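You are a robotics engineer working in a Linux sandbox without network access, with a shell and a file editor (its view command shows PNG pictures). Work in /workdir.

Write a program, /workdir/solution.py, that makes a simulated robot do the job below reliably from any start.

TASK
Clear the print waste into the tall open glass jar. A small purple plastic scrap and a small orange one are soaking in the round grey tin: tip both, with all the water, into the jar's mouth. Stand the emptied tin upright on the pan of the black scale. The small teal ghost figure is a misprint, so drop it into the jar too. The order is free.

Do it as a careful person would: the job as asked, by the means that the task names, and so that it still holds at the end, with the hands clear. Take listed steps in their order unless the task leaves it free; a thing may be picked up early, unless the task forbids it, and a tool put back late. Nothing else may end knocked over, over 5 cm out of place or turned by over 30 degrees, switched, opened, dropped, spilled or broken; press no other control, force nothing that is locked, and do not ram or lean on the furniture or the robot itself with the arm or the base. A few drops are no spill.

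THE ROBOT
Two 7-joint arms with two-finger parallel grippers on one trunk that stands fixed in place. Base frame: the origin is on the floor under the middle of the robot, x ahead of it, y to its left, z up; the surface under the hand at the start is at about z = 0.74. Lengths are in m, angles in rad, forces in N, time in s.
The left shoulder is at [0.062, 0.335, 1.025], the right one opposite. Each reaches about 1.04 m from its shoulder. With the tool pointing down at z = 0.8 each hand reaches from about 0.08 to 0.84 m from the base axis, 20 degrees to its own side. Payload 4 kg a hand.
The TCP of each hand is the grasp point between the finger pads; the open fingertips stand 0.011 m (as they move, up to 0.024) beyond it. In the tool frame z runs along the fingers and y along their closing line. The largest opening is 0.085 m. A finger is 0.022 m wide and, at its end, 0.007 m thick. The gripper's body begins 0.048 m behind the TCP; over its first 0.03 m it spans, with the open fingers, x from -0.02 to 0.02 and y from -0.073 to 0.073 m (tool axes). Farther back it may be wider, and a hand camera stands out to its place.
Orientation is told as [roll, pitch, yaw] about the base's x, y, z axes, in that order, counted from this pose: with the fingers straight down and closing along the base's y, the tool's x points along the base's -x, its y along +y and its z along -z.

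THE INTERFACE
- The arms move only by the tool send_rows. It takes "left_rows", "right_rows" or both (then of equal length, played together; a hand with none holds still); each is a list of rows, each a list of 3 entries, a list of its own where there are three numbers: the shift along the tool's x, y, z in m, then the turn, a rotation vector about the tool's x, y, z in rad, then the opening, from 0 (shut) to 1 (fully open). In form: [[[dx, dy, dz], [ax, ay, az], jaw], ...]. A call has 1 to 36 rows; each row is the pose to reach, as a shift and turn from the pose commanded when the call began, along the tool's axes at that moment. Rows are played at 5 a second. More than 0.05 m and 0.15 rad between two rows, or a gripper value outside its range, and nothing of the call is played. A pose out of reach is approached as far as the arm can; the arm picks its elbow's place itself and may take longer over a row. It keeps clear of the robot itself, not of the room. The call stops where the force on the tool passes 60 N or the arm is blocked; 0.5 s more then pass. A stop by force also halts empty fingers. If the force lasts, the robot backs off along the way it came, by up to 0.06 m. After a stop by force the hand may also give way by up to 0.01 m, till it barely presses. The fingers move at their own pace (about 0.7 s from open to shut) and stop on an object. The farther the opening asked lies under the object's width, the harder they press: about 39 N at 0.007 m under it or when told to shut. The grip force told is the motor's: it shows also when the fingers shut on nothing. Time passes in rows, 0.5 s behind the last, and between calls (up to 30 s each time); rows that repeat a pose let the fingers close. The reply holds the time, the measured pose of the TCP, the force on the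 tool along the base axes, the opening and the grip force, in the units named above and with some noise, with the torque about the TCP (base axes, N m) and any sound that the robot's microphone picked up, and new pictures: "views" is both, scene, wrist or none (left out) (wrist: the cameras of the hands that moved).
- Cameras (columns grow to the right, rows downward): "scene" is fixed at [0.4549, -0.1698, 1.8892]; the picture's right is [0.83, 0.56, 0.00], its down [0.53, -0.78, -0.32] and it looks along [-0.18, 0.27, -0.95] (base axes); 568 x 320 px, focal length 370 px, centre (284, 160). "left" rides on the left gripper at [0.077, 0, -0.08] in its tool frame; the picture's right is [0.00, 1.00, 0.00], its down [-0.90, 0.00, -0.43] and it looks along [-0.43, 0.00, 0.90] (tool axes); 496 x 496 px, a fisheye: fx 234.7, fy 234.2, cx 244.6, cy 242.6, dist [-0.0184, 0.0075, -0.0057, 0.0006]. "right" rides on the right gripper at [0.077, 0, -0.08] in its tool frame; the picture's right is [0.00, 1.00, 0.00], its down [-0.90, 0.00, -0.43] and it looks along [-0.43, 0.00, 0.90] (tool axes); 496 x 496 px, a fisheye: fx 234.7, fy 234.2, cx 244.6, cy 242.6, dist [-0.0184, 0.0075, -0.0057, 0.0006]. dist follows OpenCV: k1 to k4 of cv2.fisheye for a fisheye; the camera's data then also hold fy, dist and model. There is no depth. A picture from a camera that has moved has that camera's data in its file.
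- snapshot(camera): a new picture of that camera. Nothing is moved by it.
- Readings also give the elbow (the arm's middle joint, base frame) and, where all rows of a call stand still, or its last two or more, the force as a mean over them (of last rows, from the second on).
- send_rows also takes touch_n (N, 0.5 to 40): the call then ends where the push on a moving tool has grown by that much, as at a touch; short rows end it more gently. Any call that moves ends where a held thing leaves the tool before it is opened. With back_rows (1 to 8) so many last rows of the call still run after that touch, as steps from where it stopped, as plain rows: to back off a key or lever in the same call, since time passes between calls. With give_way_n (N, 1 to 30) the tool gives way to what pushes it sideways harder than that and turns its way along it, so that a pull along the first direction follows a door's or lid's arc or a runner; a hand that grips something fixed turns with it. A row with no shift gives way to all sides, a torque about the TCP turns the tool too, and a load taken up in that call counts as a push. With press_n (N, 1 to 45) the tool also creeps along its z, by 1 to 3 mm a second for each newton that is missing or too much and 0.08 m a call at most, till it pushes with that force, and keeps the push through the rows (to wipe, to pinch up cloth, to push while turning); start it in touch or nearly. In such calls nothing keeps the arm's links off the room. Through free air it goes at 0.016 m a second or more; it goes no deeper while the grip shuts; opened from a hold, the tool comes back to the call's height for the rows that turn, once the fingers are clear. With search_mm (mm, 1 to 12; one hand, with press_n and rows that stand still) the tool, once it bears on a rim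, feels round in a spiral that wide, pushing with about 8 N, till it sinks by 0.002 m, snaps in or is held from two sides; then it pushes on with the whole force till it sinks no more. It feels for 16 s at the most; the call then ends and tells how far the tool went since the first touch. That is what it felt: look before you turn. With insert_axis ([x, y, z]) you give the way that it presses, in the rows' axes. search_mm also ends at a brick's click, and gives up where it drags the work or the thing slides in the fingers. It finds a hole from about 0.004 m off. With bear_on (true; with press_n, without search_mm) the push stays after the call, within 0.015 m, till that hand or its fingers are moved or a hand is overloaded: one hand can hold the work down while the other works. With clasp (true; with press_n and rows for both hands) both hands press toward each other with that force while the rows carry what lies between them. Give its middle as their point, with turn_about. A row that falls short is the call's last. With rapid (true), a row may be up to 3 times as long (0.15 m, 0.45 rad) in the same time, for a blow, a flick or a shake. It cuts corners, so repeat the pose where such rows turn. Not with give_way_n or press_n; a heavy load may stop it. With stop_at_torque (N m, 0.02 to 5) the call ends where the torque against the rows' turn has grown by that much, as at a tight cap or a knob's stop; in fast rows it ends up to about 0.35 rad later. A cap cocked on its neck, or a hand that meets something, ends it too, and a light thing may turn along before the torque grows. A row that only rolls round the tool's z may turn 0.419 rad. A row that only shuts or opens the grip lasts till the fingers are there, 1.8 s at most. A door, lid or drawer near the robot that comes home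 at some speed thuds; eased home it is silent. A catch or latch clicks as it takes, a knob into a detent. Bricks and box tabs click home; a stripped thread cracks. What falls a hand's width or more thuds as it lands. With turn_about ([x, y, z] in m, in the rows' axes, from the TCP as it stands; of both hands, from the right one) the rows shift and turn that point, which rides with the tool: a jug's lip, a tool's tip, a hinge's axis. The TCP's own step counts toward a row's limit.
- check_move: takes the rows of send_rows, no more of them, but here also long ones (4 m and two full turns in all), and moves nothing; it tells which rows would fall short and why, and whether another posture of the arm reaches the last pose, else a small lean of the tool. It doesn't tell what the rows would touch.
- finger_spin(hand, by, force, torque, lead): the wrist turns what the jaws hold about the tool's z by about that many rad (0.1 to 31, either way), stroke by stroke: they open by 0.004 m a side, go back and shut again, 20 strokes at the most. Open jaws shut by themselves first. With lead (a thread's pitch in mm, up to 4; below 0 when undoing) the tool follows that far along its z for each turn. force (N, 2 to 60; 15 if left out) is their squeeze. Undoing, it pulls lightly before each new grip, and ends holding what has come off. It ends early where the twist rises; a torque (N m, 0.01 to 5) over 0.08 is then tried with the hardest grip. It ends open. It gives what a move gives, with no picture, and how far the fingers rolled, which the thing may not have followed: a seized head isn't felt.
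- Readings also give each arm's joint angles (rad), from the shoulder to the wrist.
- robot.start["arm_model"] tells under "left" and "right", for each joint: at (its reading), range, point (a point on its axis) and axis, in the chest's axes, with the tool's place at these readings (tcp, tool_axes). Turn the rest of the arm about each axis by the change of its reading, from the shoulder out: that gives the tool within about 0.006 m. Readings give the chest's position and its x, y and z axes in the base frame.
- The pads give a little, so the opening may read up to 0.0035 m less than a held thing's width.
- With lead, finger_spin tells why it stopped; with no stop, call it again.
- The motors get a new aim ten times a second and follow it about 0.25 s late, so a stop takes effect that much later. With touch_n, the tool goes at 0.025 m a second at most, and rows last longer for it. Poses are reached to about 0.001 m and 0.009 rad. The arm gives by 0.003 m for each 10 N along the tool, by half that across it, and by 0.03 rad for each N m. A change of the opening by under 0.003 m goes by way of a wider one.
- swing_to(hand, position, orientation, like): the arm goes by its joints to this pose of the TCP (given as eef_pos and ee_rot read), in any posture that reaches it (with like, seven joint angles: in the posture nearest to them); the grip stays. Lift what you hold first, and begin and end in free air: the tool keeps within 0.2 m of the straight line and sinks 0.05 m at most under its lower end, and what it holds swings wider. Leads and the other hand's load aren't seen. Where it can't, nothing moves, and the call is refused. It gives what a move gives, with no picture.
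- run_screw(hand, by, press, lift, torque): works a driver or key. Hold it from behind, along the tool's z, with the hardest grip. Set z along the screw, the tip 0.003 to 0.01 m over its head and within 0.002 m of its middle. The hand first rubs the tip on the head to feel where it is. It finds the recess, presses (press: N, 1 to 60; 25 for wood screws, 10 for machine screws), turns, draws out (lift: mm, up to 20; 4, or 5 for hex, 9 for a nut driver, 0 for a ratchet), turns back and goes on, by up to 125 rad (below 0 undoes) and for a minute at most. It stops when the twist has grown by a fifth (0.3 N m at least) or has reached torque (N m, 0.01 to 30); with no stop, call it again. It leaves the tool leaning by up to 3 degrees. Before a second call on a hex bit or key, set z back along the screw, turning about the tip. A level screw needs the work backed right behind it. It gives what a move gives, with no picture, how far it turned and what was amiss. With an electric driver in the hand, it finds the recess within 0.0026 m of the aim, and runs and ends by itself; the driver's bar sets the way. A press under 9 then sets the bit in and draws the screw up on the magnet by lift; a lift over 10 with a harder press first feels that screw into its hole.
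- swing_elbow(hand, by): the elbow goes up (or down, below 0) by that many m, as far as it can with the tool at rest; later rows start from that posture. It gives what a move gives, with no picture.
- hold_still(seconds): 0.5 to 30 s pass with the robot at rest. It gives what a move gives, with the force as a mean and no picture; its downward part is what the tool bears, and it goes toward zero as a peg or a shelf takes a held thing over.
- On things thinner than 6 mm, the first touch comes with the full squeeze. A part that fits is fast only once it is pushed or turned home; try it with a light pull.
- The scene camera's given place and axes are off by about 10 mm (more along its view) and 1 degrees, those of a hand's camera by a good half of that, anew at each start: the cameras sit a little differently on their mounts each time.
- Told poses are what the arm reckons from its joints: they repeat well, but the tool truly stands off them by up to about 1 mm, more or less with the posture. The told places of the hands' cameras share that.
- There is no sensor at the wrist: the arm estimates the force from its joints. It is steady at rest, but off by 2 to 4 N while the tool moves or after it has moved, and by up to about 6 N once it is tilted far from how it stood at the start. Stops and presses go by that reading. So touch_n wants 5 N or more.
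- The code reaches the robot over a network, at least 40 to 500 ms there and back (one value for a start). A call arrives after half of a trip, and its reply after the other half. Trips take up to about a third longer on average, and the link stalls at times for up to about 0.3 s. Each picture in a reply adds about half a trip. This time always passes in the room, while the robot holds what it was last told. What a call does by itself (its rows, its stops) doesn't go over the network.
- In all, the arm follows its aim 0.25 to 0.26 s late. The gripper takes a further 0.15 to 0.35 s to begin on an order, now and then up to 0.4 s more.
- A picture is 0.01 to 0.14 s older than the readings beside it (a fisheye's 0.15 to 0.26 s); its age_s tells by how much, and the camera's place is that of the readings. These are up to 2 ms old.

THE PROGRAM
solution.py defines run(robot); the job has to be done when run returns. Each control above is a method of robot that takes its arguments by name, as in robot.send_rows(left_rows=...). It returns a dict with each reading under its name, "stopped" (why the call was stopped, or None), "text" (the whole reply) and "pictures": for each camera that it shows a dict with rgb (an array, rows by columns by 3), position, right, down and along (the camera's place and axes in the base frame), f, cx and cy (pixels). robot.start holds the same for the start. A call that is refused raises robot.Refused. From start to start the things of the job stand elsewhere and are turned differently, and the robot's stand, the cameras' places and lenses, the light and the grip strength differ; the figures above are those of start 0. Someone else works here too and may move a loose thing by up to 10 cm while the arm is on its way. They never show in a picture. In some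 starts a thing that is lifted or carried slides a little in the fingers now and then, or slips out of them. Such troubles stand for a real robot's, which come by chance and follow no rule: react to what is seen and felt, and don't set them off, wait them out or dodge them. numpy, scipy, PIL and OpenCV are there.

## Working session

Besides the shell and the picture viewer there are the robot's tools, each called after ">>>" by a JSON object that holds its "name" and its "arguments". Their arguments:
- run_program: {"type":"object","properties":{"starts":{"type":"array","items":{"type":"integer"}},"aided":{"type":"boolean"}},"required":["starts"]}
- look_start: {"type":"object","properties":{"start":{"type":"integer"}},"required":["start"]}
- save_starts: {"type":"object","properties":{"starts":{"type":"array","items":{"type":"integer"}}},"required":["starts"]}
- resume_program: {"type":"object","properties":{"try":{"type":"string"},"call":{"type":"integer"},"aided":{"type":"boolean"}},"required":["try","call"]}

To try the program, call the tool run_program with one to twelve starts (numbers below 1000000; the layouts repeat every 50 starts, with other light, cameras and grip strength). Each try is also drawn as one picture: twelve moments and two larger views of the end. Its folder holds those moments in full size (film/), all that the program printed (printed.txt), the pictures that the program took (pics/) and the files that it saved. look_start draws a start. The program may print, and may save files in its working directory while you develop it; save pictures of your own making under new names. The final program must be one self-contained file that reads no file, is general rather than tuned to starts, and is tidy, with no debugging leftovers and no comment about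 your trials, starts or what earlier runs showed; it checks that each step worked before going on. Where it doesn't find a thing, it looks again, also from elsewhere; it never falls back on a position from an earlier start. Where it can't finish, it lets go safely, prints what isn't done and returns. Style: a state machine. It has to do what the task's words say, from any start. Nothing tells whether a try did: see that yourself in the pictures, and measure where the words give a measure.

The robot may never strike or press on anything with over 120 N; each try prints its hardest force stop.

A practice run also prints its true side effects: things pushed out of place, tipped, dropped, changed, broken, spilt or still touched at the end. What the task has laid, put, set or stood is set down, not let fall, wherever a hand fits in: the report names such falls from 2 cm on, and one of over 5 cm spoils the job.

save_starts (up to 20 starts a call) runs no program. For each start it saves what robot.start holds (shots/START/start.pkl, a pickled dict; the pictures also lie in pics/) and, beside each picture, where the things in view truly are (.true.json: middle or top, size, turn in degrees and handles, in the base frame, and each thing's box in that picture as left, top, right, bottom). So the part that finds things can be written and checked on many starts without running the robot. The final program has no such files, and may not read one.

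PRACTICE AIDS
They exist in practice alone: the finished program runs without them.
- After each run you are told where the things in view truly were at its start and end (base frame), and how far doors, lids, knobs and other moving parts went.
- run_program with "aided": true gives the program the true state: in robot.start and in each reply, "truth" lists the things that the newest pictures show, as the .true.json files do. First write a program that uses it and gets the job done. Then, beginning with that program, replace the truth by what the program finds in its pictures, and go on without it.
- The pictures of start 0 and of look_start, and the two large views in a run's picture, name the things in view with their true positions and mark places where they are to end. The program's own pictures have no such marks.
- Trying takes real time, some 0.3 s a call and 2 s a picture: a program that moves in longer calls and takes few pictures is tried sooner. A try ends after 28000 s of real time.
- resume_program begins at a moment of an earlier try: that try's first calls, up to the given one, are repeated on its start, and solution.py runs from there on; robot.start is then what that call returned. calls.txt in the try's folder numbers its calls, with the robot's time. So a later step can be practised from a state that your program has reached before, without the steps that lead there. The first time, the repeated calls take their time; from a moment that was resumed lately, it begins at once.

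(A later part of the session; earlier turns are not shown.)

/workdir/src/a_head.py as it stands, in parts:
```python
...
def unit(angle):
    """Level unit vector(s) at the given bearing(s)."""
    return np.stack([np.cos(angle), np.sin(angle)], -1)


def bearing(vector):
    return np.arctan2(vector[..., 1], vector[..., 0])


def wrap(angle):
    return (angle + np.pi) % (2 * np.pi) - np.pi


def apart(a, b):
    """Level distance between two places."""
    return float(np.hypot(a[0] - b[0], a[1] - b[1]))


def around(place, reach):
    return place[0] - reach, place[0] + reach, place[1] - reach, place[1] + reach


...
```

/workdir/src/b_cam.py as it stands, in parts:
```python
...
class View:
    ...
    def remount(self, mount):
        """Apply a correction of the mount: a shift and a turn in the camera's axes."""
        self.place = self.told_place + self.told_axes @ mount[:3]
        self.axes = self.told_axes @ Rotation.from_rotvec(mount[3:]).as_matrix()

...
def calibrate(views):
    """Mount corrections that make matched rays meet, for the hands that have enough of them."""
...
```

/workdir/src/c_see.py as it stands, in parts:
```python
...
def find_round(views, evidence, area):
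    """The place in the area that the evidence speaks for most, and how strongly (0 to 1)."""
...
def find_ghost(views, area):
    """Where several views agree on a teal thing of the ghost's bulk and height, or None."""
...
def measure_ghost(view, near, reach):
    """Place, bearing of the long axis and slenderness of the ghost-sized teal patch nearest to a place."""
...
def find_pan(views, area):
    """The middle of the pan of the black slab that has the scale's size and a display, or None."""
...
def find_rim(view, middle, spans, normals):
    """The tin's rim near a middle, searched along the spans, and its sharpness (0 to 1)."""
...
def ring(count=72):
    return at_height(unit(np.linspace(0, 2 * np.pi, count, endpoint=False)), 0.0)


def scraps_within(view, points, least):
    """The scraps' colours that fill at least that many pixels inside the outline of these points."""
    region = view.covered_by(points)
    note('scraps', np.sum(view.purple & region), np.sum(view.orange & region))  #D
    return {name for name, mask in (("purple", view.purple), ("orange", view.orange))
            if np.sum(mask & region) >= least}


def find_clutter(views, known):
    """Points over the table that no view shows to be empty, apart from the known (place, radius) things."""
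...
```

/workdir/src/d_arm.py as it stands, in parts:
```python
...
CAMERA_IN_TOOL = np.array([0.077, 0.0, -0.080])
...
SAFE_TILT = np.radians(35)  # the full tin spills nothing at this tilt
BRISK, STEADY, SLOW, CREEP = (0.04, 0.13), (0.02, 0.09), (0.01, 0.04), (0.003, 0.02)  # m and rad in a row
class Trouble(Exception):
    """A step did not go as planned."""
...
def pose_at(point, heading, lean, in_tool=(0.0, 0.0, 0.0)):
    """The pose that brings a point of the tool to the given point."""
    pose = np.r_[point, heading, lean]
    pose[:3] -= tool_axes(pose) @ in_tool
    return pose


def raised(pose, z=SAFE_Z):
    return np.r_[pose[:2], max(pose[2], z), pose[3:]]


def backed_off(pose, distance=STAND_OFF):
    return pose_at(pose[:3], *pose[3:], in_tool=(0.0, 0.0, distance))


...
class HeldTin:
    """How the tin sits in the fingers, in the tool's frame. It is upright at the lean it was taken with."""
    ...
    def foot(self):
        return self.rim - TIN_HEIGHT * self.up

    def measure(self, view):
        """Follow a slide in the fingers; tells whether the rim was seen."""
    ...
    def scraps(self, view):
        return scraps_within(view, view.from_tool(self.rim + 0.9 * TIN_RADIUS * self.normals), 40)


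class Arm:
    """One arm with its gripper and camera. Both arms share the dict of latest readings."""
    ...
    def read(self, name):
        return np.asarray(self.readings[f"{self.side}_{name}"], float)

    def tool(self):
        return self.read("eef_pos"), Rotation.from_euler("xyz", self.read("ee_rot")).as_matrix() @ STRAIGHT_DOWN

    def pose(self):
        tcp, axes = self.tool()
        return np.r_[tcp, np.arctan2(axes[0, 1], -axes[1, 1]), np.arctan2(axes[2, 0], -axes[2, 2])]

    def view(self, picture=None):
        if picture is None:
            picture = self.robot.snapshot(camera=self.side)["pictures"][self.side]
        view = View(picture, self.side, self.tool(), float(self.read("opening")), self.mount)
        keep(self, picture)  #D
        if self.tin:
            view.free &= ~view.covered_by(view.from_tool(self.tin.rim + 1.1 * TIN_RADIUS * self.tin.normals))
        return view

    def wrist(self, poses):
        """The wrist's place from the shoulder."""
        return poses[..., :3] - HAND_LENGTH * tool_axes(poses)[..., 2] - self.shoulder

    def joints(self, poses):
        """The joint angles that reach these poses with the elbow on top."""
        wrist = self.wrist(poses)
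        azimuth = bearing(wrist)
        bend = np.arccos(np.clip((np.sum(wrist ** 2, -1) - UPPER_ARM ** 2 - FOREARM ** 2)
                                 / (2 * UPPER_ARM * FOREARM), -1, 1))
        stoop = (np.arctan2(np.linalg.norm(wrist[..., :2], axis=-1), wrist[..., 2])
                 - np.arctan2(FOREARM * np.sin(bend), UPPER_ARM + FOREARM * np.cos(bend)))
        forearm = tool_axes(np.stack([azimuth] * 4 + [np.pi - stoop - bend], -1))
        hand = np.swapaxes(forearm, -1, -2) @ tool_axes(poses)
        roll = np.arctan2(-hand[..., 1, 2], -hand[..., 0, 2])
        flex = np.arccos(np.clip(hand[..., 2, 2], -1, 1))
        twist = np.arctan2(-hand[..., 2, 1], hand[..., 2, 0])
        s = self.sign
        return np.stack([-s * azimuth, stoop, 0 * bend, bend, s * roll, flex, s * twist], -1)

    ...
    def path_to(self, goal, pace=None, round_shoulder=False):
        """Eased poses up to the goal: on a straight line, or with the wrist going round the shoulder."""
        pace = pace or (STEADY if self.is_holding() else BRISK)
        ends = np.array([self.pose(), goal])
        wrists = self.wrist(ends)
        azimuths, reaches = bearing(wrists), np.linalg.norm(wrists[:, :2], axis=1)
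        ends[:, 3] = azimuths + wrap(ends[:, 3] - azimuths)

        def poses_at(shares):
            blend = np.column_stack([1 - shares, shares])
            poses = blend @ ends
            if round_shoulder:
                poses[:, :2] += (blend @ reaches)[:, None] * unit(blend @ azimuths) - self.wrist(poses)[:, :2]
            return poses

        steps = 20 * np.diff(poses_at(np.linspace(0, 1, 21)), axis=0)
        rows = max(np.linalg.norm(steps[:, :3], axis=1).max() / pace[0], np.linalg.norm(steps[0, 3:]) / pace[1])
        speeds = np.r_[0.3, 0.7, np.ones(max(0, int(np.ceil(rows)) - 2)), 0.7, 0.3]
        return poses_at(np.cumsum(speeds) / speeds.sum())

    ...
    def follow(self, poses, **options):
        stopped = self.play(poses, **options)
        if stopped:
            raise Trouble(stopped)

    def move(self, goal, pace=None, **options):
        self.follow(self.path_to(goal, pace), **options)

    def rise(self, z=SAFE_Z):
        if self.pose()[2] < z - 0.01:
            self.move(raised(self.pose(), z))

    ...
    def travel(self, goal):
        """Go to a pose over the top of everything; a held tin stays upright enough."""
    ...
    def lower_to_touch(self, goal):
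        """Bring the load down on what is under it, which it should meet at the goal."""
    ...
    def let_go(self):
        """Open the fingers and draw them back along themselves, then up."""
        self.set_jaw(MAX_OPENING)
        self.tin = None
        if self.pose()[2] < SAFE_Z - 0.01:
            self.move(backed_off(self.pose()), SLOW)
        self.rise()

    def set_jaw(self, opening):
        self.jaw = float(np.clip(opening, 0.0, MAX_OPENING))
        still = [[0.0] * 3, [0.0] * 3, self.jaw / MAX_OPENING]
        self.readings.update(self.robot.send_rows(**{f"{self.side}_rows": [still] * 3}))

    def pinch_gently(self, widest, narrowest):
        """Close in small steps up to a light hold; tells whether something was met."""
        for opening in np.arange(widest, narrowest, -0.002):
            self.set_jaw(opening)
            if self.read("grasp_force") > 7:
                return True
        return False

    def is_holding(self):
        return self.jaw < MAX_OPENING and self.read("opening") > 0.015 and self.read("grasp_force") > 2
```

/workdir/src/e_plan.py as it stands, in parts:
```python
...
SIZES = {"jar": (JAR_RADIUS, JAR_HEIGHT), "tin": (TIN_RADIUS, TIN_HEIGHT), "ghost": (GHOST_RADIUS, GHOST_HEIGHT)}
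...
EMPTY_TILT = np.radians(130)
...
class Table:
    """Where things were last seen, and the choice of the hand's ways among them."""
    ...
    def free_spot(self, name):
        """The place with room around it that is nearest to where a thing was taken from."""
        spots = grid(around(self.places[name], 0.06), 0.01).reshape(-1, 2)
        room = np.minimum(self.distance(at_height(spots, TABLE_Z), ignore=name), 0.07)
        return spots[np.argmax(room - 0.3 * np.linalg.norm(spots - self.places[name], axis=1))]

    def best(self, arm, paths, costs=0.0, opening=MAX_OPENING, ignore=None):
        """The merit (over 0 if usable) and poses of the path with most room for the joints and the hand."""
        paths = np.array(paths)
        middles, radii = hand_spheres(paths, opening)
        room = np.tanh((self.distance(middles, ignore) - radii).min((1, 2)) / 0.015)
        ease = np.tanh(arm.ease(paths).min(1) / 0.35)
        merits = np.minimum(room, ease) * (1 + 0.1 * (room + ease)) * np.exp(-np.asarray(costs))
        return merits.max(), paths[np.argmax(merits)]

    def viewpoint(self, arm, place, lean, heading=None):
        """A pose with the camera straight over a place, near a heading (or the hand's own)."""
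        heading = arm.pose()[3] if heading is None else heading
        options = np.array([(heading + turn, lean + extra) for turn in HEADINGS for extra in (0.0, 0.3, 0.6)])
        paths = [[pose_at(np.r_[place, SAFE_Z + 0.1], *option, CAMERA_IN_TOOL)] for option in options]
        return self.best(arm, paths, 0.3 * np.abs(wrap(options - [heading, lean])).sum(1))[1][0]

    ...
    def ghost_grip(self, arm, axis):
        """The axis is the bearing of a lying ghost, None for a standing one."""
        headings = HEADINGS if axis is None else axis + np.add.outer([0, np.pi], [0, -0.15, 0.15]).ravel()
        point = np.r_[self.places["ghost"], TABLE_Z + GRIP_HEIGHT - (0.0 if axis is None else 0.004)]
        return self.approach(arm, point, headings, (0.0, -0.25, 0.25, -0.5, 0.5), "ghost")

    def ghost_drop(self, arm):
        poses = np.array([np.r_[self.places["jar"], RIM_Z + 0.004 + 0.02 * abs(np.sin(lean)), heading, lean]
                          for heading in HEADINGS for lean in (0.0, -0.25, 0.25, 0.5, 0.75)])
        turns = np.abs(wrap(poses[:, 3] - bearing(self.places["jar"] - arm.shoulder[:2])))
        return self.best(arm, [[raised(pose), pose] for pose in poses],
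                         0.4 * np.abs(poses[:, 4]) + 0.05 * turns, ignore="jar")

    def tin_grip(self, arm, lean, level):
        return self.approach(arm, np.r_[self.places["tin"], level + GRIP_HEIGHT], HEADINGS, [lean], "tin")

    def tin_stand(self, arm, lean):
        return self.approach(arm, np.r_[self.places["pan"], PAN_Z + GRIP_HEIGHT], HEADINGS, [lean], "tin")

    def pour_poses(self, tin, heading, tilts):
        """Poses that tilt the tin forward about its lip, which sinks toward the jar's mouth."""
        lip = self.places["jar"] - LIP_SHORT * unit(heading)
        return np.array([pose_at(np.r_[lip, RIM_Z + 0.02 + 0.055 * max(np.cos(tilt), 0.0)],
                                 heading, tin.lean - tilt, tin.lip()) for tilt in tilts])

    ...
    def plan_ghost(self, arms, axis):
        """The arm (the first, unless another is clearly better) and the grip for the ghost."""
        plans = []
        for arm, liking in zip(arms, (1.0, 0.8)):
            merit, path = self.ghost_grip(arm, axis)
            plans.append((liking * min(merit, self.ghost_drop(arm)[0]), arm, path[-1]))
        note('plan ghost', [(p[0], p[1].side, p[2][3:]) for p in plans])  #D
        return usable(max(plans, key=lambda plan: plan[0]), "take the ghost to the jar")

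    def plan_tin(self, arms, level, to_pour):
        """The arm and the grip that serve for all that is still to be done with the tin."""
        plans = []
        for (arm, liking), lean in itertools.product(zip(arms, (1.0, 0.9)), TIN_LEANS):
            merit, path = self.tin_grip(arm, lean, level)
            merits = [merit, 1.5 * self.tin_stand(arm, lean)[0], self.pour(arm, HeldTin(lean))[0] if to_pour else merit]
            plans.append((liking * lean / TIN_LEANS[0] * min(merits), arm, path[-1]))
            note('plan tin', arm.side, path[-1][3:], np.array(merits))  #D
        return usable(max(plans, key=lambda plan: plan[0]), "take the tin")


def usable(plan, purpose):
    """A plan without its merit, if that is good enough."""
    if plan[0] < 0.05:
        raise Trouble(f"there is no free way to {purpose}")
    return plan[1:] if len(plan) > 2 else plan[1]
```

```bash
cd /workdir && python3 - <<'E'
p='src/e_plan.py';s=open(p).read()
s=s.replace('''        merits = np.minimum(room, ease) * (1 + 0.1 * (room + ease)) * np.exp(-np.asarray(costs))
''','''        turns = np.abs(arm.own_heading(paths[:, 0]) - arm.own_heading(arm.pose()))
        merits = np.minimum(room, ease) * (1 + 0.1 * (room + ease)) * np.exp(-0.03 * turns - costs)
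''')
s=s.replace('''        turns = np.abs(wrap(poses[:, 3] - bearing(self.places["jar"] - arm.shoulder[:2])))
        return self.best(arm, [[raised(pose), pose] for pose in poses],
                         0.4 * np.abs(poses[:, 4]) + 0.05 * turns, ignore="jar")
''','''        return self.best(arm, [[raised(pose), pose] for pose in poses], 0.4 * np.abs(poses[:, 4]), ignore="jar")
''')
s=s.replace('''            plans.append((liking * min(merit, self.ghost_drop(arm)[0]), arm, path[-1]))
        note('plan ghost', [(p[0], p[1].side, p[2][3:]) for p in plans])  #D
''','''            plans.append((liking * min(merit, self.ghost_drop(arm)[0]), (arm, path[-1])))
            note('plan ghost', arm.side, path[-1][3:], merit, plans[-1][0])  #D
''')
s=s.replace("min(merits), arm, path[-1]))","min(merits), (arm, path[-1])))")
s=s.replace('''    """A plan without its merit, if that is good enough."""
    if plan[0] < 0.05:
        raise Trouble(f"there is no free way to {purpose}")
    return plan[1:] if len(plan) > 2 else plan[1]
''','''    """A plan without its merit, if that is good enough."""
    merit, way = plan
    if merit < 0.05:
        raise Trouble(f"there is no free way to {purpose}")
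    return way
''')
open(p,'w').write(s)
p='src/d_arm.py';s=open(p).read()
s=s.replace('''    def joints(self, poses):''','''    def own_heading(self, poses):
        """The heading, counted from the way that the arm reaches out."""
        return wrap(poses[..., 3] - bearing(self.wrist(poses)))

    def joints(self, poses):''')
s=s.replace("ends[:, 3] = azimuths + wrap(ends[:, 3] - azimuths)","ends[:, 3] = azimuths + self.own_heading(ends)")
open(p,'w').write(s)
E
cat > src/f_job.py <<'E'
# ---------------------------------------------------------------- the job

CHORES = {"ghost": "the teal ghost is not in the jar",
          "pour": "the tin is not emptied into the jar",
          "stand": "the tin does not stand on the scale's pan"}
# Camera places with heading and lean, and the resting pose: for the left arm, mirrored for the right one.
LOOKOUTS = np.array([(0.50, 0.16, 1.14, -1.3, 0.6), (0.62, 0.22, 1.10, 0.0, 0.15), (0.50, 0.26, 1.12, 0.9, 0.3)])
REST = np.array([0.30, 0.58, 1.12, -1.0, 0.6])
ROUND_THINGS = {"jar": (jar_evidence, 0.4), "tin": (tin_evidence, 0.22), "ghost": (ghost_evidence, 0.45)}
MAY_MOVE = 0.12  # how far from its last place a thing is looked for
MAX_VISITS = 9


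class Job:
    """The state machine. Each state is a method that does one step, checks it and returns the next state.

    survey -> choose
    choose -> locate_ghost -> grip_ghost -> aim_ghost -> drop_ghost -> choose
    choose -> locate_tin -> grip_tin -> aim_tin -> pour -> locate_pan -> stand_tin -> choose
    choose -> inspect_jar
    A thing that has moved leads one state back, one that is not found leads to survey,
    a Trouble leads to recover, and a state that comes up too often leads to abandon.
    """

    def __init__(self, robot):
        self.robot = robot
        readings = dict(robot.start)
        self.arm, self.idle_arm = (Arm(robot, side, readings) for side in ("left", "right"))
        self.table = Table()
        self.places = self.table.places
        self.todo = list(CHORES)
        self.undone = []
        self.visits = Counter()
        self.surveys = 0
        self.held = None
        self.goal = None  # the pose that the next state is to work at
        self.ghost_axis = None
        self.tin_level = TABLE_Z

    def run(self):
        state = self.survey
        while state:
            note('==', state.__name__)  #D
            self.visits[state] += state not in (self.choose, self.abandon)
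            try:
                state = state() if self.visits[state] <= MAX_VISITS else self.abandon
            except (Trouble, self.robot.Refused) as trouble:
                print(f"{state.__name__}: {trouble}")
                note('TROUBLE', trouble)  #D
                state = self.recover if self.todo else None
        print("Not done: " + "; ".join(self.undone) if self.undone else "Done.")

    # ---- shared steps

    def use(self, arm):
        """Hand the work to an arm; the other one rests at its side."""
        if arm is not self.arm:
            self.arm.travel(self.arm.mirrored(REST))
            self.arm, self.idle_arm = arm, self.arm

    def look_down(self, name, lean=0.0, heading=None):
        self.arm.travel(self.table.viewpoint(self.arm, self.places[name], lean, heading))
        return self.arm.view()

    def track(self, name, view, reach=MAY_MOVE):
        """Find a round thing near its last place; returns how far off that was, or infinity."""
        evidence, least = ROUND_THINGS[name]
        place, score = find_round([view], evidence, around(self.places[name], reach))
        return self.update(name, place) if score > least else np.inf

    def update(self, name, place):
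        moved, self.places[name] = apart(place, self.places[name]), place[:2]
        return moved

    def track_ghost(self, view):
        if self.ghost_axis is None:
            return self.track("ghost", view, 0.05)
        seen = measure_ghost(view, self.places["ghost"], 0.05)
        return apart(seen[0], self.places["ghost"]) if seen else np.inf

    def tin_rim(self, view, place, level, reach):
        """The place of the tin that stands near there on this level, or None."""
        rim, sharpness = find_rim(view, np.r_[place, level + TIN_HEIGHT], reach * np.eye(3)[:2], ring())
        note('rim', rim, sharpness)  #D
        return rim[:2] if sharpness > 0.52 else None

    def lift(self, name):
        """Lift what the fingers have closed on, and make sure that it came along."""
        if self.arm.is_holding():
            self.held = name
            self.arm.rise()
        self.check_hold()

    def check_hold(self):
        if not self.arm.is_holding():
            raise Trouble("the fingers hold nothing")

    def set_down(self, place, level, heading):
        arm = self.arm
        if arm.tin:
            goal = pose_at(np.r_[place, level], heading, arm.tin.lean, arm.tin.foot())
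        else:
            goal = np.r_[place, level + GRIP_HEIGHT, heading, self.grip[4]]
        arm.travel(raised(goal))
        arm.lower_to_touch(goal)
        self.held = None
        arm.let_go()

    # ---- general states

    def survey(self):
        """Look over the table with both hands, each time from other places."""
        views = [] if self.surveys else [arm.view(self.robot.start["pictures"][arm.side])
                                         for arm in (self.arm, self.idle_arm)]
        shift = np.r_[0.06 * unit(2.4 * self.surveys), 0, 0, 0] * (self.surveys > 0)
        self.surveys += 1
        for arm in (self.idle_arm, self.arm) if self.held else (self.arm, self.idle_arm):
            self.use(arm)
            for *camera, heading, lean in arm.mirrored(LOOKOUTS) + shift:
                arm.travel(pose_at(camera, heading, lean, CAMERA_IN_TOOL))
                views.append(arm.view())
        self.calibrate_cameras(views)
        found = {"ghost": find_ghost(views, WORK_AREA), "pan": find_pan(views, TABLE_AREA)}
        for name in ("jar", "tin"):
            evidence, least = ROUND_THINGS[name]
            place, score = find_round(views, evidence, WORK_AREA)
            found[name] = place if score > 0.7 * least else None
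        self.places.update({name: place for name, place in found.items() if place is not None and name != self.held})
        known = [(place, SIZES[name][0] if name in SIZES else SCALE_WIDTH / 2) for name, place in self.places.items()]
        self.table.clutter = cKDTree(find_clutter(views, known))
        note('places', self.places, self.table.clutter.n)  #D
        return self.choose

    def calibrate_cameras(self, views):
        arms = {arm.side: arm for arm in (self.arm, self.idle_arm)}
        if not all(arm.mount.any() for arm in arms.values()):
            for side, mount in calibrate(views).items():
                arms[side].mount = mount
        for view in views:
            view.remount(arms[view.side].mount)

    def choose(self):
        """Go on with the first chore that is left."""
        if not self.todo:
            return self.inspect_jar
        if self.todo[0] == "ghost":
            needed, state = {"jar", "ghost"}, self.aim_ghost if self.held else self.locate_ghost
        else:
            carry = self.aim_tin if self.todo[0] == "pour" else self.locate_pan
            needed, state = {"jar", "tin", "pan"}, carry if self.held else self.locate_tin
        return state if needed <= self.places.keys() else self.survey

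    def recover(self):
        """Bring the hand back up, with its load if it still has one."""
        self.arm.set_jaw(self.arm.jaw)
        if self.held and self.arm.is_holding():
            self.arm.rise()
            return self.choose
        lost, self.held = self.held, None
        self.arm.let_go()
        return self.survey if lost else self.choose

    def abandon(self):
        """Give up on the thing at hand, and set it down where there is room."""
        chores = self.todo[:1] if self.todo[0] == "ghost" else self.todo
        self.undone += [CHORES[chore] for chore in chores]
        self.todo = self.todo[len(chores):]
        self.visits.clear()
        if self.held:
            self.set_down(self.table.free_spot(self.held), TABLE_Z, self.grip[3])
        return self.choose

    def finish_chore(self):
        self.todo.pop(0)
        self.visits.clear()
        return self.choose

    def inspect_jar(self):
        """See both scraps in the jar, from more than one side if need be, and clear the hands."""
        if CHORES["pour"] not in self.undone:
            missing = {"purple", "orange"}
            floor = np.r_[self.places["jar"], TABLE_Z + 0.03] + JAR_RADIUS * ring()
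            above = self.table.viewpoint(self.arm, self.places["jar"], 0.3)
            for shift in ((0, 0), (0.035, 0), (-0.02, 0.03), (-0.02, -0.03)):
                if missing:
                    self.arm.travel(above + np.r_[shift, 0, 0, 0])
                    missing -= scraps_within(self.arm.view(), floor, 12)
            self.undone += [f"the {colour} scrap is not seen in the jar" for colour in sorted(missing)]
        self.arm.travel(self.arm.mirrored(REST))
        return None

    # ---- the ghost

    def locate_ghost(self):
        """Measure the ghost from straight above, and choose the grip."""
        if apart(self.places["ghost"], self.places["jar"]) < JAR_RADIUS:
            return self.check_ghost
        arm, grip = self.table.plan_ghost((self.arm, self.idle_arm), self.ghost_axis)
        self.use(arm)
        view = self.look_down("ghost", heading=grip[3])
        seen = measure_ghost(view, self.places["ghost"], MAY_MOVE)
        note('ghost', seen)  #D
        if not seen:
            return self.survey
        place, axis, slenderness = seen
        if self.update("ghost", place) > 0.025:
            return self.locate_ghost
        self.ghost_axis = axis if slenderness > 1.22 else None
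        self.grip = usable(self.table.ghost_grip(arm, self.ghost_axis), "take the ghost")[-1]
        return self.grip_ghost

    def grip_ghost(self):
        """Go down round the ghost while it stays put, and pinch it lightly: it is brittle."""
        arm = self.arm
        arm.travel(backed_off(self.grip))
        if self.track_ghost(arm.view()) > 0.012:
            return self.locate_ghost
        self.grip[:2] = self.places["ghost"]
        arm.move(self.grip, SLOW, touch_n=8)
        if self.track_ghost(arm.view()) > 0.012:
            arm.let_go()
            return self.locate_ghost
        arm.pinch_gently(GHOST_HEIGHT, GHOST_RADIUS)
        self.lift("ghost")
        return self.aim_ghost

    def aim_ghost(self):
        """Carry the ghost over the jar's mouth, until the jar is seen right under it."""
        self.goal = usable(self.table.ghost_drop(self.arm), "reach the jar")[-1]
        self.arm.travel(raised(self.goal))
        self.check_hold()
        moved = self.track("jar", self.arm.view())
        return self.drop_ghost if moved < 0.008 else self.aim_ghost if moved < np.inf else self.survey

    def drop_ghost(self):
        """Dip the ghost into the mouth and open the fingers just enough."""
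        arm = self.arm
        self.goal[:2] = self.places["jar"]
        arm.move(self.goal, SLOW, touch_n=8)
        note('dip', find_round([arm.view()], jar_evidence, around(self.places["jar"], 0.05)))  #D
        self.held = None
        self.places["ghost"] = self.places["jar"]
        arm.set_jaw(arm.read("opening") + 0.016)
        arm.move(raised(arm.pose()), STEADY)
        arm.let_go()
        return self.check_ghost

    def check_ghost(self):
        """See the ghost on the jar's floor."""
        view = self.look_down("jar", lean=0.3)
        if self.track("jar", view) < np.inf and measure_ghost(view, self.places["jar"], JAR_RADIUS - 0.008):
            return self.finish_chore
        del self.places["ghost"]
        return self.survey

    # ---- the tin

    def locate_tin(self):
        """Measure the tin from straight above, and choose the grip."""
        arm, grip = self.table.plan_tin((self.arm, self.idle_arm), self.tin_level, "pour" in self.todo)
        self.use(arm)
        moved = self.track("tin", self.look_down("tin", lean=0.4, heading=grip[3]))
        if moved > 0.02:
            return self.locate_tin if moved < np.inf else self.survey
        self.grip = usable(self.table.tin_grip(arm, grip[4], self.tin_level), "take the tin")[-1]
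        return self.grip_tin

    def grip_tin(self):
        """Slide the open fingers round the tin while it stays put, shut them and lift it level."""
        arm = self.arm
        arm.travel(backed_off(self.grip))
        view = arm.view()
        self.tin_rim(view, self.places["tin"], self.tin_level, 0.03)  #D
        if self.track("tin", view) > 0.008:
            return self.locate_tin
        self.grip[:2] = self.places["tin"]
        arm.move(backed_off(self.grip), SLOW)
        arm.move(self.grip, SLOW, touch_n=8)
        place = self.tin_rim(arm.view(), self.places["tin"], self.tin_level, 0.03)
        if place is None or apart(place, self.grip) > 0.01:
            arm.let_go()
            return self.locate_tin
        arm.set_jaw(0.0)
        arm.tin = HeldTin(self.grip[4])
        self.lift("tin")
        return self.choose

    def aim_tin(self):
        """Bring the tin's lip over the jar's mouth, until the jar is seen right under it."""
        arm = self.arm
        self.goal = usable(self.table.pour(arm, arm.tin), "pour")[0]
        arm.travel(self.goal)
        self.check_hold()
        view = arm.view()
        arm.tin.measure(view)
        moved = self.track("jar", view)
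        return self.pour if moved < 0.008 else self.aim_tin if moved < np.inf else self.survey

    def pour(self):
        """Tilt the tin about its lip, let it drain, see that the scraps are out, and tilt it back."""
        arm, heading = self.arm, self.goal[3]
        arm.move(self.table.pour_poses(arm.tin, heading, [SAFE_TILT])[0], SLOW)
        for first, last in itertools.pairwise([SAFE_TILT, np.pi / 2, EMPTY_TILT, EMPTY_TILT]):
            arm.follow(self.table.pour_poses(arm.tin, heading, np.linspace(first, last, 21)[1:]))
            view = arm.view()
            arm.tin.measure(view)
            left_over = arm.tin.scraps(view)
        arm.follow(self.table.pour_poses(arm.tin, heading, np.linspace(EMPTY_TILT, SAFE_TILT, 18)))
        self.check_hold()
        return self.aim_tin if left_over else self.finish_chore

    def locate_pan(self):
        """See the scale's pan again, from above."""
        arm = self.arm
        self.goal = usable(self.table.tin_stand(arm, arm.tin.lean), "reach the scale")[-1]
        view = self.look_down("pan", arm.tin.lean - SAFE_TILT, self.goal[3])
        self.check_hold()
        arm.tin.measure(view)
        place = find_pan([view], around(self.places["pan"], MAY_MOVE))
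        if place is None:
            return self.survey
        return self.stand_tin if self.update("pan", place) < 0.015 else self.locate_pan

    def stand_tin(self):
        """Set the tin down on the pan, and see it stand there."""
        self.set_down(self.places["pan"], PAN_Z, self.goal[3])
        self.places["tin"], self.tin_level = self.places["pan"], PAN_Z
        place = self.tin_rim(self.look_down("pan", lean=0.4), self.places["pan"], PAN_Z, 0.04)
        return self.finish_chore if place is not None else self.survey


def run(robot):
    Job(robot).run()
E
python3 - <<'E'
p='/workdir/src/d_arm.py';s=open(p).read()
s=s.replace('''    def view(self, picture=None):''','''    def mirrored(self, poses):
        """Poses of the left arm as this arm's."""
        return poses * [1, self.sign, 1, self.sign, 1]

    def view(self, picture=None):''')
open(p,'w').write(s)
E
cat > devtail.py <<'E'


# ---- dev only
import pickle, time as _time, sys as _sys
np.set_printoptions(precision=3, suppress=True, linewidth=200)
_LOG = open('log.txt', 'w'); _DATA = []; _T = {}; _TAG = ['']; _W = {}
def _fmt(a):
    if isinstance(a, (float, np.floating)): return '%.3f' % a
    if isinstance(a, (tuple, list)): return '(' + ' '.join(_fmt(x) for x in a) + ')'
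    if isinstance(a, dict): return ' '.join(f'{k}={_fmt(v)}' for k, v in a.items())
    return str(a)
def note(*a):
    if a[0] == '==': _TAG[0] = a[1]
    print(*[_fmt(x) for x in a], file=_LOG); _LOG.flush()
def _truth(r):
    T = _T
    for t in r.get('truth', []):
        for k, m in (('tin', 'scrap tin'), ('jar', 'glass storage jar'), ('pan', 'postal scale pan')):
            if t['name'] == m: T[k] = t
    if 'pan0' not in T and 'tin' in T: T['pan0'] = np.add(T['tin']['centre'][:2], [0.288, 0.25])
    for t in r.get('truth', []):
        if t['name'] == 'small ghost figurine' and 'pan0' in T:
            if min(apart(t['centre'], T['pan0'] + o) for o in ([-0.069, -0.113], [0.073, -0.115])) > 0.006: T['ghost'] = t
    if 'truth' in r: T['scraps'] = [t['centre'] for t in r['truth'] if 'support' in t['name']]
def keep(arm, pic):
    _DATA.append(dict(tag=_TAG[0], side=arm.side, pic=pic, truth=dict(_T), mount=arm.mount.copy(),
                      tin=None if arm.tin is None else (arm.tin.lean, arm.tin.rim.copy()),
                      r={k: v for k, v in arm.readings.items() if k not in ('pictures', 'truth', 'arm_model', 'text')}))
    note('  pic', len(_DATA) - 1)
class _Spy:
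    def __init__(s, robot): s._r = robot; s.start = robot.start; s.Refused = robot.Refused; s.job = None; _truth(robot.start)
    def __getattr__(s, name):
        def call(**kw):
            r = getattr(s._r, name)(**kw); _truth(r)
            side = kw.get('hand') or kw.get('camera') or ('left' if 'left_rows' in kw else 'right')
            o = ''
            if name != 'snapshot':
                a = Arm(s, side, r); tcp, ax = a.tool()
                o = f"  {r['time']:.0f}s {side[0]} {name[:5]} {a.pose()} q{np.round(a.read('joint angles'), 1)} o{a.read('opening'):.4f} g{a.read('grasp_force'):.0f} {r['stopped'] or ''} {r.get('heard', '')}"
            for k in ('ghost', 'tin', 'jar', 'pan'):
                if k not in _T: continue
                c = np.array(_T[k].get('centre', _T[k].get('top')))
                if name != 'snapshot' and np.linalg.norm(c - tcp) < 0.035:
                    o += f" {k}@{np.round(ax.T @ (c - tcp) * 1000).astype(int)} t{_T[k].get('tilt')}"; _W[k] = c
                elif k not in _W or np.linalg.norm(_W[k] - c) > 0.0015:
                    o += f" {'MOVED ' if k in _W else ''}{k} {c} t{_T[k].get('tilt')}"; _W[k] = c
            if o: note(o)
            return r
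        return call
def run(robot):
    try: Job(_Spy(robot)).run()
    finally: note('cpu', _time.process_time(), _T.get('scraps')); pickle.dump(_DATA, open('data.pkl', 'wb'))
E
cat > build.py <<'E'
import sys,glob
s=''.join(open(f).read() for f in sorted(glob.glob('/workdir/src/*.py')))
if sys.argv[1]=='dev': s+=open('/workdir/devtail.py').read()+''.join(open(f).read() for f in sys.argv[2:])
else: s=''.join(l for l in s.splitlines(True) if not l.rstrip().endswith('#D'))
compile(s,'solution.py','exec');open('/workdir/solution.py','w').write(s);print(len(s.splitlines()),'lines')
E
python3 build.py dev; python3 --version; python3 -m pyflakes solution.py 2>&1 | head
```

```text
1156 lines
Python 3.13.15
python3.13: No module named pyflakes
```

>>> {"name": "run_program", "arguments": {"starts": [8,0], "aided": true}}

```text
start 8: the program ran to its end; ended at 185 s after 78 calls; force stops 0; side effects: none; picture: runs/007_start8/film.png
truly, at the start (base frame, m): broken-off print support middle [0.48, 0.0, 0.759], turned -90.0 degrees; glass storage jar middle [0.435, 0.154, 0.822], turned -119.0 degrees; scrap tin middle [0.48, 0.0, 0.765], turned -90.0 degrees; postal scale pan top [0.768, 0.25, 0.758], turned -90.0 degrees; small ghost figurine middle [0.558, -0.312, 0.769], turned -163.0 degrees
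truly, at the end (base frame, m): broken-off print support middle [0.402, 0.147, 0.75], turned 130.0 degrees; glass storage jar middle [0.435, 0.154, 0.822], turned -119.0 degrees; broken-off print support middle [0.436, 0.141, 0.75], turned -179.0 degrees; scrap tin middle [0.775, 0.249, 0.783], turned -162.0 degrees; postal scale pan top [0.768, 0.25, 0.758], turned -90.0 degrees; small ghost figurine middle [0.429, 0.171, 0.774], turned 44.0 degrees
truly, parts that move: right dust flap of the brown mailer box turns from 0 (shut) to 200 (open) degrees: 96 at the start, 96 to 96 on the way, 96 at the end; postal scale tare button slides from 0 (shut) to 2 (open) mm: -0 at the start, -0 to -0 on the way, -0 at the end; power key of the postal scale slides from 0 (shut) to 2 (open) mm: -0 at the start, -0 to -0 on the way, -0 at the end; key of the turntable slides from 0 (shut) to 2 (open) mm: -0 at the start, -0 to -0 on the way, -0 at the end; turntable plate turns from 0 (shut) to 360 (open) degrees: -0 at the start, -0 to -0 on the way, -0 at the end; tuck of the brown mailer box turns from 0 (shut) to 90 (open) degrees: 78 at the start, 78 to 78 on the way, 78 at the end; lid of the brown mailer box turns from 0 (shut) to 205 (open) degrees: 104 at the start, 104 to 104 on the way, 104 at the end; left dust flap of the brown mailer box turns from 0 (shut) to 200 (open) degrees: 100 at the start, 100 to 100 on the way, 100 at the end
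Done.

start 0: the program ran to its end; ended at 753 s after 248 calls; force stops 0; side effects: none; picture: runs/007_start0/film.png
truly, at the start (base frame, m): broken-off print support middle [0.38, -0.05, 0.759], turned -90.0 degrees; glass storage jar middle [0.298, 0.183, 0.822], turned 90.0 degrees; scrap tin middle [0.38, -0.05, 0.765], turned -90.0 degrees; postal scale pan top [0.668, 0.2, 0.758], turned -90.0 degrees; small ghost figurine middle [0.306, -0.243, 0.769], turned 85.0 degrees; rose charm middle [0.535, -0.095, 0.741], turned -50.0 degrees; bat charm middle [0.541, -0.047, 0.741], turned -80.0 degrees; printed pumpkin middle [0.555, 0.03, 0.767], turned -90.0 degrees
truly, at the end (base frame, m): glass storage jar middle [0.298, 0.183, 0.822], turned 89.0 degrees; scrap tin middle [0.379, -0.049, 0.765], turned -91.0 degrees; postal scale pan top [0.668, 0.2, 0.758], turned -90.0 degrees; small ghost figurine middle [0.294, 0.164, 0.774], turned 69.0 degrees; right dust flap of the large white mailer box middle [0.587, 0.523, 0.844], turned to 125.0 degrees (shut 0.0, open 200.0); tuck of the large white mailer box middle [0.528, 0.701, 0.806], turned to 86.0 degrees (shut 0.0, open 90.0); lid of the large white mailer box middle [0.572, 0.66, 0.817], turned to 192.4 degrees (shut 0.0, open 205.0); heart box lid middle [0.32, 0.831, 0.786], turned -90.0 degrees; heart box middle [0.32, 0.831, 0.761], turned -90.0 degrees
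truly, parts that move: right dust flap of the brown mailer box turns from 0 (shut) to 200 (open) degrees: 96 at the start, 96 to 96 on the way, 96 at the end; tuck of the brown mailer box turns from 0 (shut) to 90 (open) degrees: 78 at the start, 78 to 78 on the way, 78 at the end; postal scale tare button slides from 0 (shut) to 2 (open) mm: -0 at the start, -0 to -0 on the way, -0 at the end; power key of the postal scale slides from 0 (shut) to 2 (open) mm: -0 at the start, -0 to -0 on the way, -0 at the end; lid of the brown mailer box turns from 0 (shut) to 205 (open) degrees: 104 at the start, 104 to 104 on the way, 104 at the end; right dust flap of the large white mailer box turns from 0 (shut) to 200 (open) degrees: 125 at the start, 125 to 125 on the way, 125 at the end; tuck of the large white mailer box turns from 0 (shut) to 90 (open) degrees: 86 at the start, 86 to 86 on the way, 86 at the end; lid of the large white mailer box turns from 0 (shut) to 205 (open) degrees: 192.4 at the start, 192.4 to 192.4 on the way, 192.4 at the end
Not done: the tin does not stand on the scale's pan
```

```bash
cd /workdir && cut -c1-190 runs/007_start8/log.txt | grep -v '^  pic' | sed 's/  */ /g'
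```

```text
== survey
 4s l swing [ 0.494 0.177 1.03 -1.302 0.601] q[-0. 0.3 0. 1.8 -0.7 1.1 1.7] o0.0851 g0 ghost [ 0.558 -0.312 0.769] t0 tin [0.48 0. 0.765] t0 jar [0.435 0.154 0.822] t0 pan
 7s l send_ [0.557 0.22 1.01 0.001 0.148] q[ 0.5 0.4 0.4 1.5 -0.2 1.1 -0.1] o0.0851 g0 
 10s l send_ [0.469 0.221 1.021 0.897 0.304] q[ 1. 0.3 0.7 1.7 0.1 1.1 -1.3] o0.0851 g0 
 16s l send_ [ 0.299 0.58 1.12 -0.992 0.604] q[-0.9 0.3 0.4 1.5 -0.6 1.8 2.3] o0.0851 g0 
 20s r send_ [ 0.495 -0.178 1.03 1.302 0.599] q[ 0.2 0.3 0.3 1.8 -0.8 1.1 1.8] o0.0851 g0 
 24s r send_ [ 0.556 -0.22 1.01 -0.006 0.154] q[ 0.7 0.5 0.8 1.5 -0.3 1.2 0.1] o0.0851 g0 
 27s r send_ [ 0.469 -0.222 1.021 -0.891 0.3 ] q[ 1.3 0.4 1.2 1.7 -0.1 1.1 -1. ] o0.0851 g0 
calib 810 766 [ -6.197 4.732 4.51 0.632 9.951 0.933 0.845 5.584 -2.157 0.249 -14.515 -2.503]
find_ghost 0.968 [ 0.556 -0.316]
find_pan 8 [0.768 0.25 ] 0.017 0.632
jar_evidence 8 [0.435 0.156] 0.691 next 0.338
tin_evidence 8 [0.481 0. ] 0.385 next 0.195
places ghost=[ 0.556 -0.316] pan=[0.768 0.25 ] jar=[0.435 0.156] tin=[0.481 0. ] 30838
== choose
== locate_ghost
plan ghost right [4.887 0. ] 1.144 1.076
plan ghost left [5.411 0.5 ] 0.728 0.583
 41s r send_ [ 0.543 -0.24 0.994 -1.403 -0.006] q[ 0.8 0.6 1. 1.4 -0.5 1.4 -1.1] o0.0851 g0 
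ghost ([ 0.557 -0.313] 1.181 1.028)
== grip_ghost
 42s r send_ [ 0.557 -0.313 0.975 -1.571 0.002] q[ 0.6 0.7 1.1 1.4 -0.6 1.4 -1.1] o0.0851 g0 
 44s r send_ [ 0.557 -0.314 0.837 -1.571 0.002] q[ 0.6 0.8 1. 1.7 -0.8 1.1 -1. ] o0.0851 g0 
ghost_evidence 1 [ 0.558 -0.313] 0.775 next 0.000
 48s r send_ [ 0.557 -0.313 0.768 -1.57 -0.003] q[ 0.5 0.9 0.9 1.7 -0.9 0.9 -0.9] o0.0851 g0 ghost@[-1 0 -1] t0
ghost_evidence 1 [ 0.557 -0.311] 0.757 next 0.000
 50s r send_ [ 0.558 -0.312 0.768 -1.57 -0.003] q[ 0.5 0.9 0.9 1.7 -0.9 0.9 -0.9] o0.0581 g0 ghost@[ 0 0 -1] t0
 52s r send_ [ 0.558 -0.312 0.768 -1.57 -0.003] q[ 0.5 0.9 0.9 1.7 -0.9 0.9 -0.9] o0.0561 g0 ghost@[ 0 0 -1] t0
 54s r send_ [ 0.558 -0.312 0.768 -1.57 -0.003] q[ 0.5 0.9 0.9 1.7 -0.9 0.9 -0.9] o0.0541 g0 ghost@[ 0 0 -1] t0
 55s r send_ [ 0.558 -0.312 0.768 -1.57 -0.003] q[ 0.5 0.9 0.9 1.7 -0.9 0.9 -0.9] o0.0525 g0 ghost@[ 0 0 -1] t0
 57s r send_ [ 0.558 -0.312 0.768 -1.57 -0.003] q[ 0.5 0.9 0.9 1.7 -0.9 0.9 -0.9] o0.0505 g0 ghost@[ 0 0 -1] t0
 59s r send_ [ 0.558 -0.312 0.768 -1.57 -0.003] q[ 0.5 0.9 0.9 1.7 -0.9 0.9 -0.9] o0.0485 g0 ghost@[ 0 0 -1] t0
 60s r send_ [ 0.558 -0.312 0.768 -1.57 -0.003] q[ 0.5 0.9 0.9 1.7 -0.9 0.9 -0.9] o0.0459 g0 ghost@[ 0 0 -1] t0
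 62s r send_ [ 0.558 -0.312 0.768 -1.57 -0.003] q[ 0.5 0.9 0.9 1.7 -0.9 0.9 -0.9] o0.0446 g0 ghost@[ 0 0 -1] t0
 64s r send_ [ 0.558 -0.312 0.768 -1.57 -0.003] q[ 0.5 0.9 0.9 1.7 -0.9 0.9 -0.9] o0.0422 g0 ghost@[ 0 0 -1] t0
 65s r send_ [ 0.558 -0.312 0.768 -1.57 -0.003] q[ 0.5 0.9 0.9 1.7 -0.9 0.9 -0.9] o0.0403 g0 ghost@[ 0 1 -1] t0
 67s r send_ [ 0.558 -0.312 0.768 -1.57 -0.003] q[ 0.5 0.9 0.9 1.7 -0.9 0.9 -0.9] o0.0396 g4 ghost@[ 0 1 -1] t0
 68s r send_ [ 0.558 -0.312 0.768 -1.57 -0.003] q[ 0.5 0.9 0.9 1.7 -0.9 0.9 -0.9] o0.0396 g11 ghost@[ 0 1 -1] t0
 72s r send_ [ 0.557 -0.312 0.975 -1.57 -0.003] q[ 0.6 0.7 1.1 1.4 -0.6 1.4 -1.1] o0.0396 g11 ghost@[-1 0 -1] t0
== aim_ghost
 78s r send_ [ 0.435 0.156 0.973 -0.699 -0.002] q[ 1.2 0.9 0.8 0.9 -0.6 1.6 -1.3] o0.0396 g11 ghost@[0 0 0] t1
jar_evidence 1 [0.433 0.155] 0.624 next 0.306
== drop_ghost
 82s r send_ [ 0.433 0.155 0.908 -0.701 0.003] q[ 1.3 0.9 0.8 1.1 -0.6 1.4 -1.3] o0.0396 g10 ghost@[ 0 1 -1] t0
jar_evidence 1 [0.432 0.154] 0.543 next 0.243
dip ([0.432 0.154] 0.543)
 84s r send_ [ 0.433 0.154 0.908 -0.701 0.003] q[ 1.3 0.9 0.8 1.1 -0.6 1.4 -1.3] o0.0561 g0 MOVED ghost [0.43 0.171 0.774] t0
 86s r send_ [ 0.433 0.155 0.975 -0.7 0.005] q[ 1.2 0.9 0.8 0.9 -0.6 1.6 -1.3] o0.0561 g0 
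 88s r send_ [ 0.433 0.155 0.974 -0.7 0.005] q[ 1.2 0.9 0.8 0.9 -0.6 1.6 -1.3] o0.0848 g0 
== check_ghost
 90s r send_ [ 0.39 0.18 0.975 -0.523 0.3 ] q[ 1.5 0.9 0.9 1. -0.4 1.5 -1.3] o0.0848 g0 
jar_evidence 1 [0.433 0.155] 0.623 next 0.209
== finish_chore
== choose
== locate_tin
plan tin right [2.094 0.785] [0.986 0.325 0.842]
plan tin right [1.745 0.611] [ 1.048 -0.929 0.747]
plan tin left [0.873 0.785] [0.904 1.354 0.93 ]
plan tin left [0.698 0.611] [1.022 1.266 0.664]
 99s r send_ [ 0.417 -0.573 1.105 0.844 0.569] q[-0.7 0.3 0.5 1.4 -0.7 1.6 2. ] o0.0848 g0 
 100s r send_ [ 0.3 -0.58 1.121 0.999 0.599] q[-0.9 0.3 0.5 1.5 -0.6 1.8 2.3] o0.0848 g0 
 108s l send_ [ 0.452 -0.03 0.973 0.866 0.407] q[ 1.5 0.8 1.1 1.3 -0.3 1.3 -1.4] o0.0851 g0 
tin_evidence 1 [ 0.479 -0.001] 0.589 next 0.120
== grip_tin
 110s l send_ [ 0.447 -0.04 0.974 0.873 0.782] q[ 1.6 1. 1.2 1.2 -0.2 1.4 -1.6] o0.0851 g0 
 112s l send_ [ 0.447 -0.038 0.817 0.876 0.784] q[ 1.6 1.3 1.1 1.3 -0.3 1.2 -1.7] o0.0851 g0 
rim [ 0.479 -0.001 0.79 ] 0.765
tin_evidence 1 [ 0.479 -0.001] 0.514 next 0.198
 114s l send_ [ 0.447 -0.04 0.818 0.875 0.784] q[ 1.6 1.3 1.1 1.3 -0.3 1.2 -1.7] o0.0851 g0 
 118s l send_ [ 0.479 -0.001 0.768 0.867 0.782] q[ 1.6 1.3 1.1 1.4 -0.3 1. -1.6] o0.0851 g0 tin@[-1 0 3] t0
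rim [ 0.48 -0. 0.79] 0.892
 120s l send_ [ 0.478 -0.001 0.768 0.868 0.782] q[ 1.6 1.3 1.1 1.4 -0.3 1. -1.6] o0.0739 g41 tin@[-1 0 4] t0
 123s l send_ [ 0.478 -0.002 0.974 0.868 0.782] q[ 1.6 1. 1.2 1.3 -0.2 1.3 -1.5] o0.0739 g42 tin@[-1 0 5] t0
== choose
== aim_tin
 127s l send_ [0.433 0.099 0.974 1.575 0.176] q[ 1.4 0.7 1.3 1.6 -0.5 1.4 -1.7] o0.0739 g42 tin@[-1 0 4] t35
held rim [ 1.688 24.313] 0.923
jar_evidence 1 [0.435 0.154] 0.644 next 0.238
== pour
 129s l send_ [0.435 0.096 0.971 1.568 0.176] q[ 1.4 0.7 1.2 1.6 -0.5 1.4 -1.6] o0.0739 g42 tin@[-1 0 4] t35
 133s l send_ [ 0.434 0.117 0.963 1.57 -0.789] q[ 0.6 0.5 0.9 2. -1.2 1.4 -0.7] o0.0739 g41 tin@[-1 0 4] t90
held rim [ 2.313 23.875] 0.883
scraps 896 959
 139s l send_ [ 0.435 0.149 0.97 1.578 -1.482] q[-0.1 0.9 0.3 2.1 -1.3 1.8 -0.2] o0.0739 g41 thud tin@[-1 0 4] t130
held rim [ 1.687 24. ] 0.948
scraps 0 0
 144s l send_ [ 0.435 0.147 0.969 1.568 -1.482] q[-0.1 0.9 0.3 2. -1.3 1.8 -0.2] o0.0739 g41 tin@[-1 0 4] t130
held rim [ 2.062 24.438] 0.959
scraps 0 0
 149s l send_ [0.435 0.095 0.972 1.572 0.178] q[ 1.1 0.5 0.6 1.5 -0.1 1.3 -2. ] o0.0739 g41 tin@[-1 0 4] t35
== finish_chore
== choose
== locate_pan
 155s l send_ [ 0.715 0.281 0.98 -0.527 0.18 ] q[ 0. 0.8 -0. 0.9 -0.1 1.3 0.5] o0.0729 g37 tin@[3 1 6] t35
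held rim [ 4.563 23.312] 0.804
find_pan 1 [0.77 0.252] 0.000 0.570
== stand_tin
 158s l send_ [ 0.765 0.255 0.974 -0.525 0.78 ] q[-0.3 0.7 -0.4 1.5 -0.4 0.4 0.9] o0.0729 g36 tin@[3 1 6] t1
 162s l send_ [ 0.766 0.254 0.8 -0.518 0.785] q[-0.4 1. -0.6 1.6 -0.3 -0. 1.1] o0.0716 g40 tin@[7 1 6] t4
 164s l send_ [ 0.767 0.255 0.782 -0.528 0.791] q[-0.4 1.1 -0.6 1.6 -0.3 -0. 1.1] o0.0713 g40 stopped in row 11 (left hand): the force on the tool changed by as much as was asked; th
touch -2.988 [-0.7 0.2 1.2]
 166s l send_ [ 0.766 0.254 0.782 -0.528 0.791] q[-0.4 1.1 -0.6 1.6 -0.3 -0. 1.1] o0.0851 g0 tin@[8 0 6] t0 pan@[-15 3 19] tNone
 169s l send_ [ 0.723 0.279 0.831 -0.527 0.782] q[-0.5 0.9 -0.7 1.7 -0.3 -0. 1.1] o0.0851 g0 
 171s l send_ [ 0.723 0.279 0.974 -0.527 0.782] q[-0.5 0.6 -0.6 1.6 -0.3 0.3 0.9] o0.0851 g0 
 172s l send_ [ 0.735 0.273 0.974 -0.524 0.403] q[-0.1 0.7 -0.2 1.2 -0.1 0.9 0.6] o0.0851 g0 
rim [0.775 0.248 0.808] 0.678
== finish_chore
== choose
== inspect_jar
 176s l send_ [ 0.391 0.179 0.975 -0.524 0.307] q[ 0.2 0. -0.2 2.1 -0. 0.7 0.2] o0.0851 g0 
scraps 121 110
 178s l send_ [ 0.392 0.179 1.024 -0.524 0.299] q[ 0.2 -0. -0.2 2. -0.1 0.9 0.2] o0.0851 g0 
 185s l swing [ 0.301 0.58 1.12 -0.996 0.6 ] q[-1.2 0.3 0. 1.5 -0.5 1.8 2.2] o0.0851 g0 
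cpu 16.070 ((0.402 0.147 0.750) (0.436 0.141 0.750))
```

```bash
cd /workdir && cut -c1-190 runs/007_start0/log.txt | grep -v '^  [0-9]' | sed 's/  */ /g' | sed -n '1,100p' | tr '\n' '|'
```

```text
== survey| pic 0| pic 1| pic 2| pic 3| pic 4| pic 5| pic 6| pic 7|calib 778 702 [ 3.034 -3.003 -11.359 -6.795 -4.756 1.52 0.365 8.101 -9.077 0.705 -15.507 5.355]|find_ghost 0.985 [ 0.304 -0.244]|find_pan 8 [0.67 0.197] -0.035 0.696|jar_evidence 8 [0.297 0.184] 0.554 next 0.427|tin_evidence 8 [ 0.38 -0.051] 0.378 next 0.239|places ghost=[ 0.304 -0.244] pan=[0.67 0.197] jar=[0.297 0.184] tin=[ 0.38 -0.051] 26788|== choose|== locate_ghost|plan ghost right [ 0. -0.5] 0.771 0.771|plan ghost left [0.175 0. ] 0.843 0.675| pic 8|ghost ([ 0.303 -0.244] 1.466 1.061)|== grip_ghost| pic 9|ghost_evidence 1 [ 0.303 -0.244] 0.719 next 0.000| pic 10|ghost_evidence 1 [ 0.304 -0.244] 0.778 next 0.271|== aim_ghost| pic 11|jar_evidence 1 [0.298 0.18 ] 0.710 next 0.393|== drop_ghost| pic 12|jar_evidence 1 [0.298 0.181] 0.681 next 0.201|dip ([0.298 0.181] 0.681)|== check_ghost| pic 13|jar_evidence 1 [0.298 0.182] 0.601 next 0.476|== finish_chore|== choose|== locate_tin|plan tin right [2.443 0.785] [0.811 1.652 0.967]|plan tin right [2.269 0.611] [0.94 1.644 0.709]|plan tin left [3.84 0.785] [1.045 1.511 0.766]|plan tin left [4.014 0.611] [1.113 1.574 0.665]| pic 14|tin_evidence 1 [ 0.38 -0.051] 0.570 next 0.154|== grip_tin| pic 15|rim [ 0.381 -0.05 0.79 ] 0.816|tin_evidence 1 [ 0.38 -0.05] 0.464 next 0.222| pic 16|rim [ 0.383 -0.05 0.79 ] 0.820|== choose|== aim_tin| pic 17|held rim [-1.187 22.75 ] 0.753|jar_evidence 1 [0.295 0.181] 0.656 next 0.417|== pour| pic 18|held rim [-2.25 23.875] 0.774|scraps 858 870| pic 19|held rim [-2.937 22.438] 0.579|scraps 0 0| pic 20|held rim [-2.437 23.375] 0.655|scraps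 0 0|== finish_chore|== choose|== locate_pan| pic 21|held rim [-1.562 21.375] 0.626|find_pan 1 [0.722 0.217] 0.209 0.223|== survey| pic 22| pic 23| pic 24| pic 25| pic 26| pic 27|find_ghost 0.934 [0.288 0.164]|find_pan 6 [0.67 0.198] 0.017 0.683|jar_evidence 6 [0.295 0.183] 0.487 next 0.403|tin_evidence 6 [ 0.672 -0.079] 0.243 next 0.200|places ghost=[0.288 0.164] pan=[0.67 0.198] jar=[0.295 0.183] tin=[ 0.38 -0.05] 24811|== choose|== locate_pan| pic 28|held rim [-1. 21.688] 0.622|find_pan 1 [0.72 0.219] 0.157 0.240|== survey| pic 29| pic 30| pic 31| pic 32| pic 33| pic 34|find_ghost 0.633 [0.296 0.16 ]|find_pan 6 [0.67 0.196] 0.000 0.641|jar_evidence 6 [0.296 0.185] 0.473 next 0.398|tin_evidence 6 [ 0.672 -0.098] 0.224 next 0.216|
```

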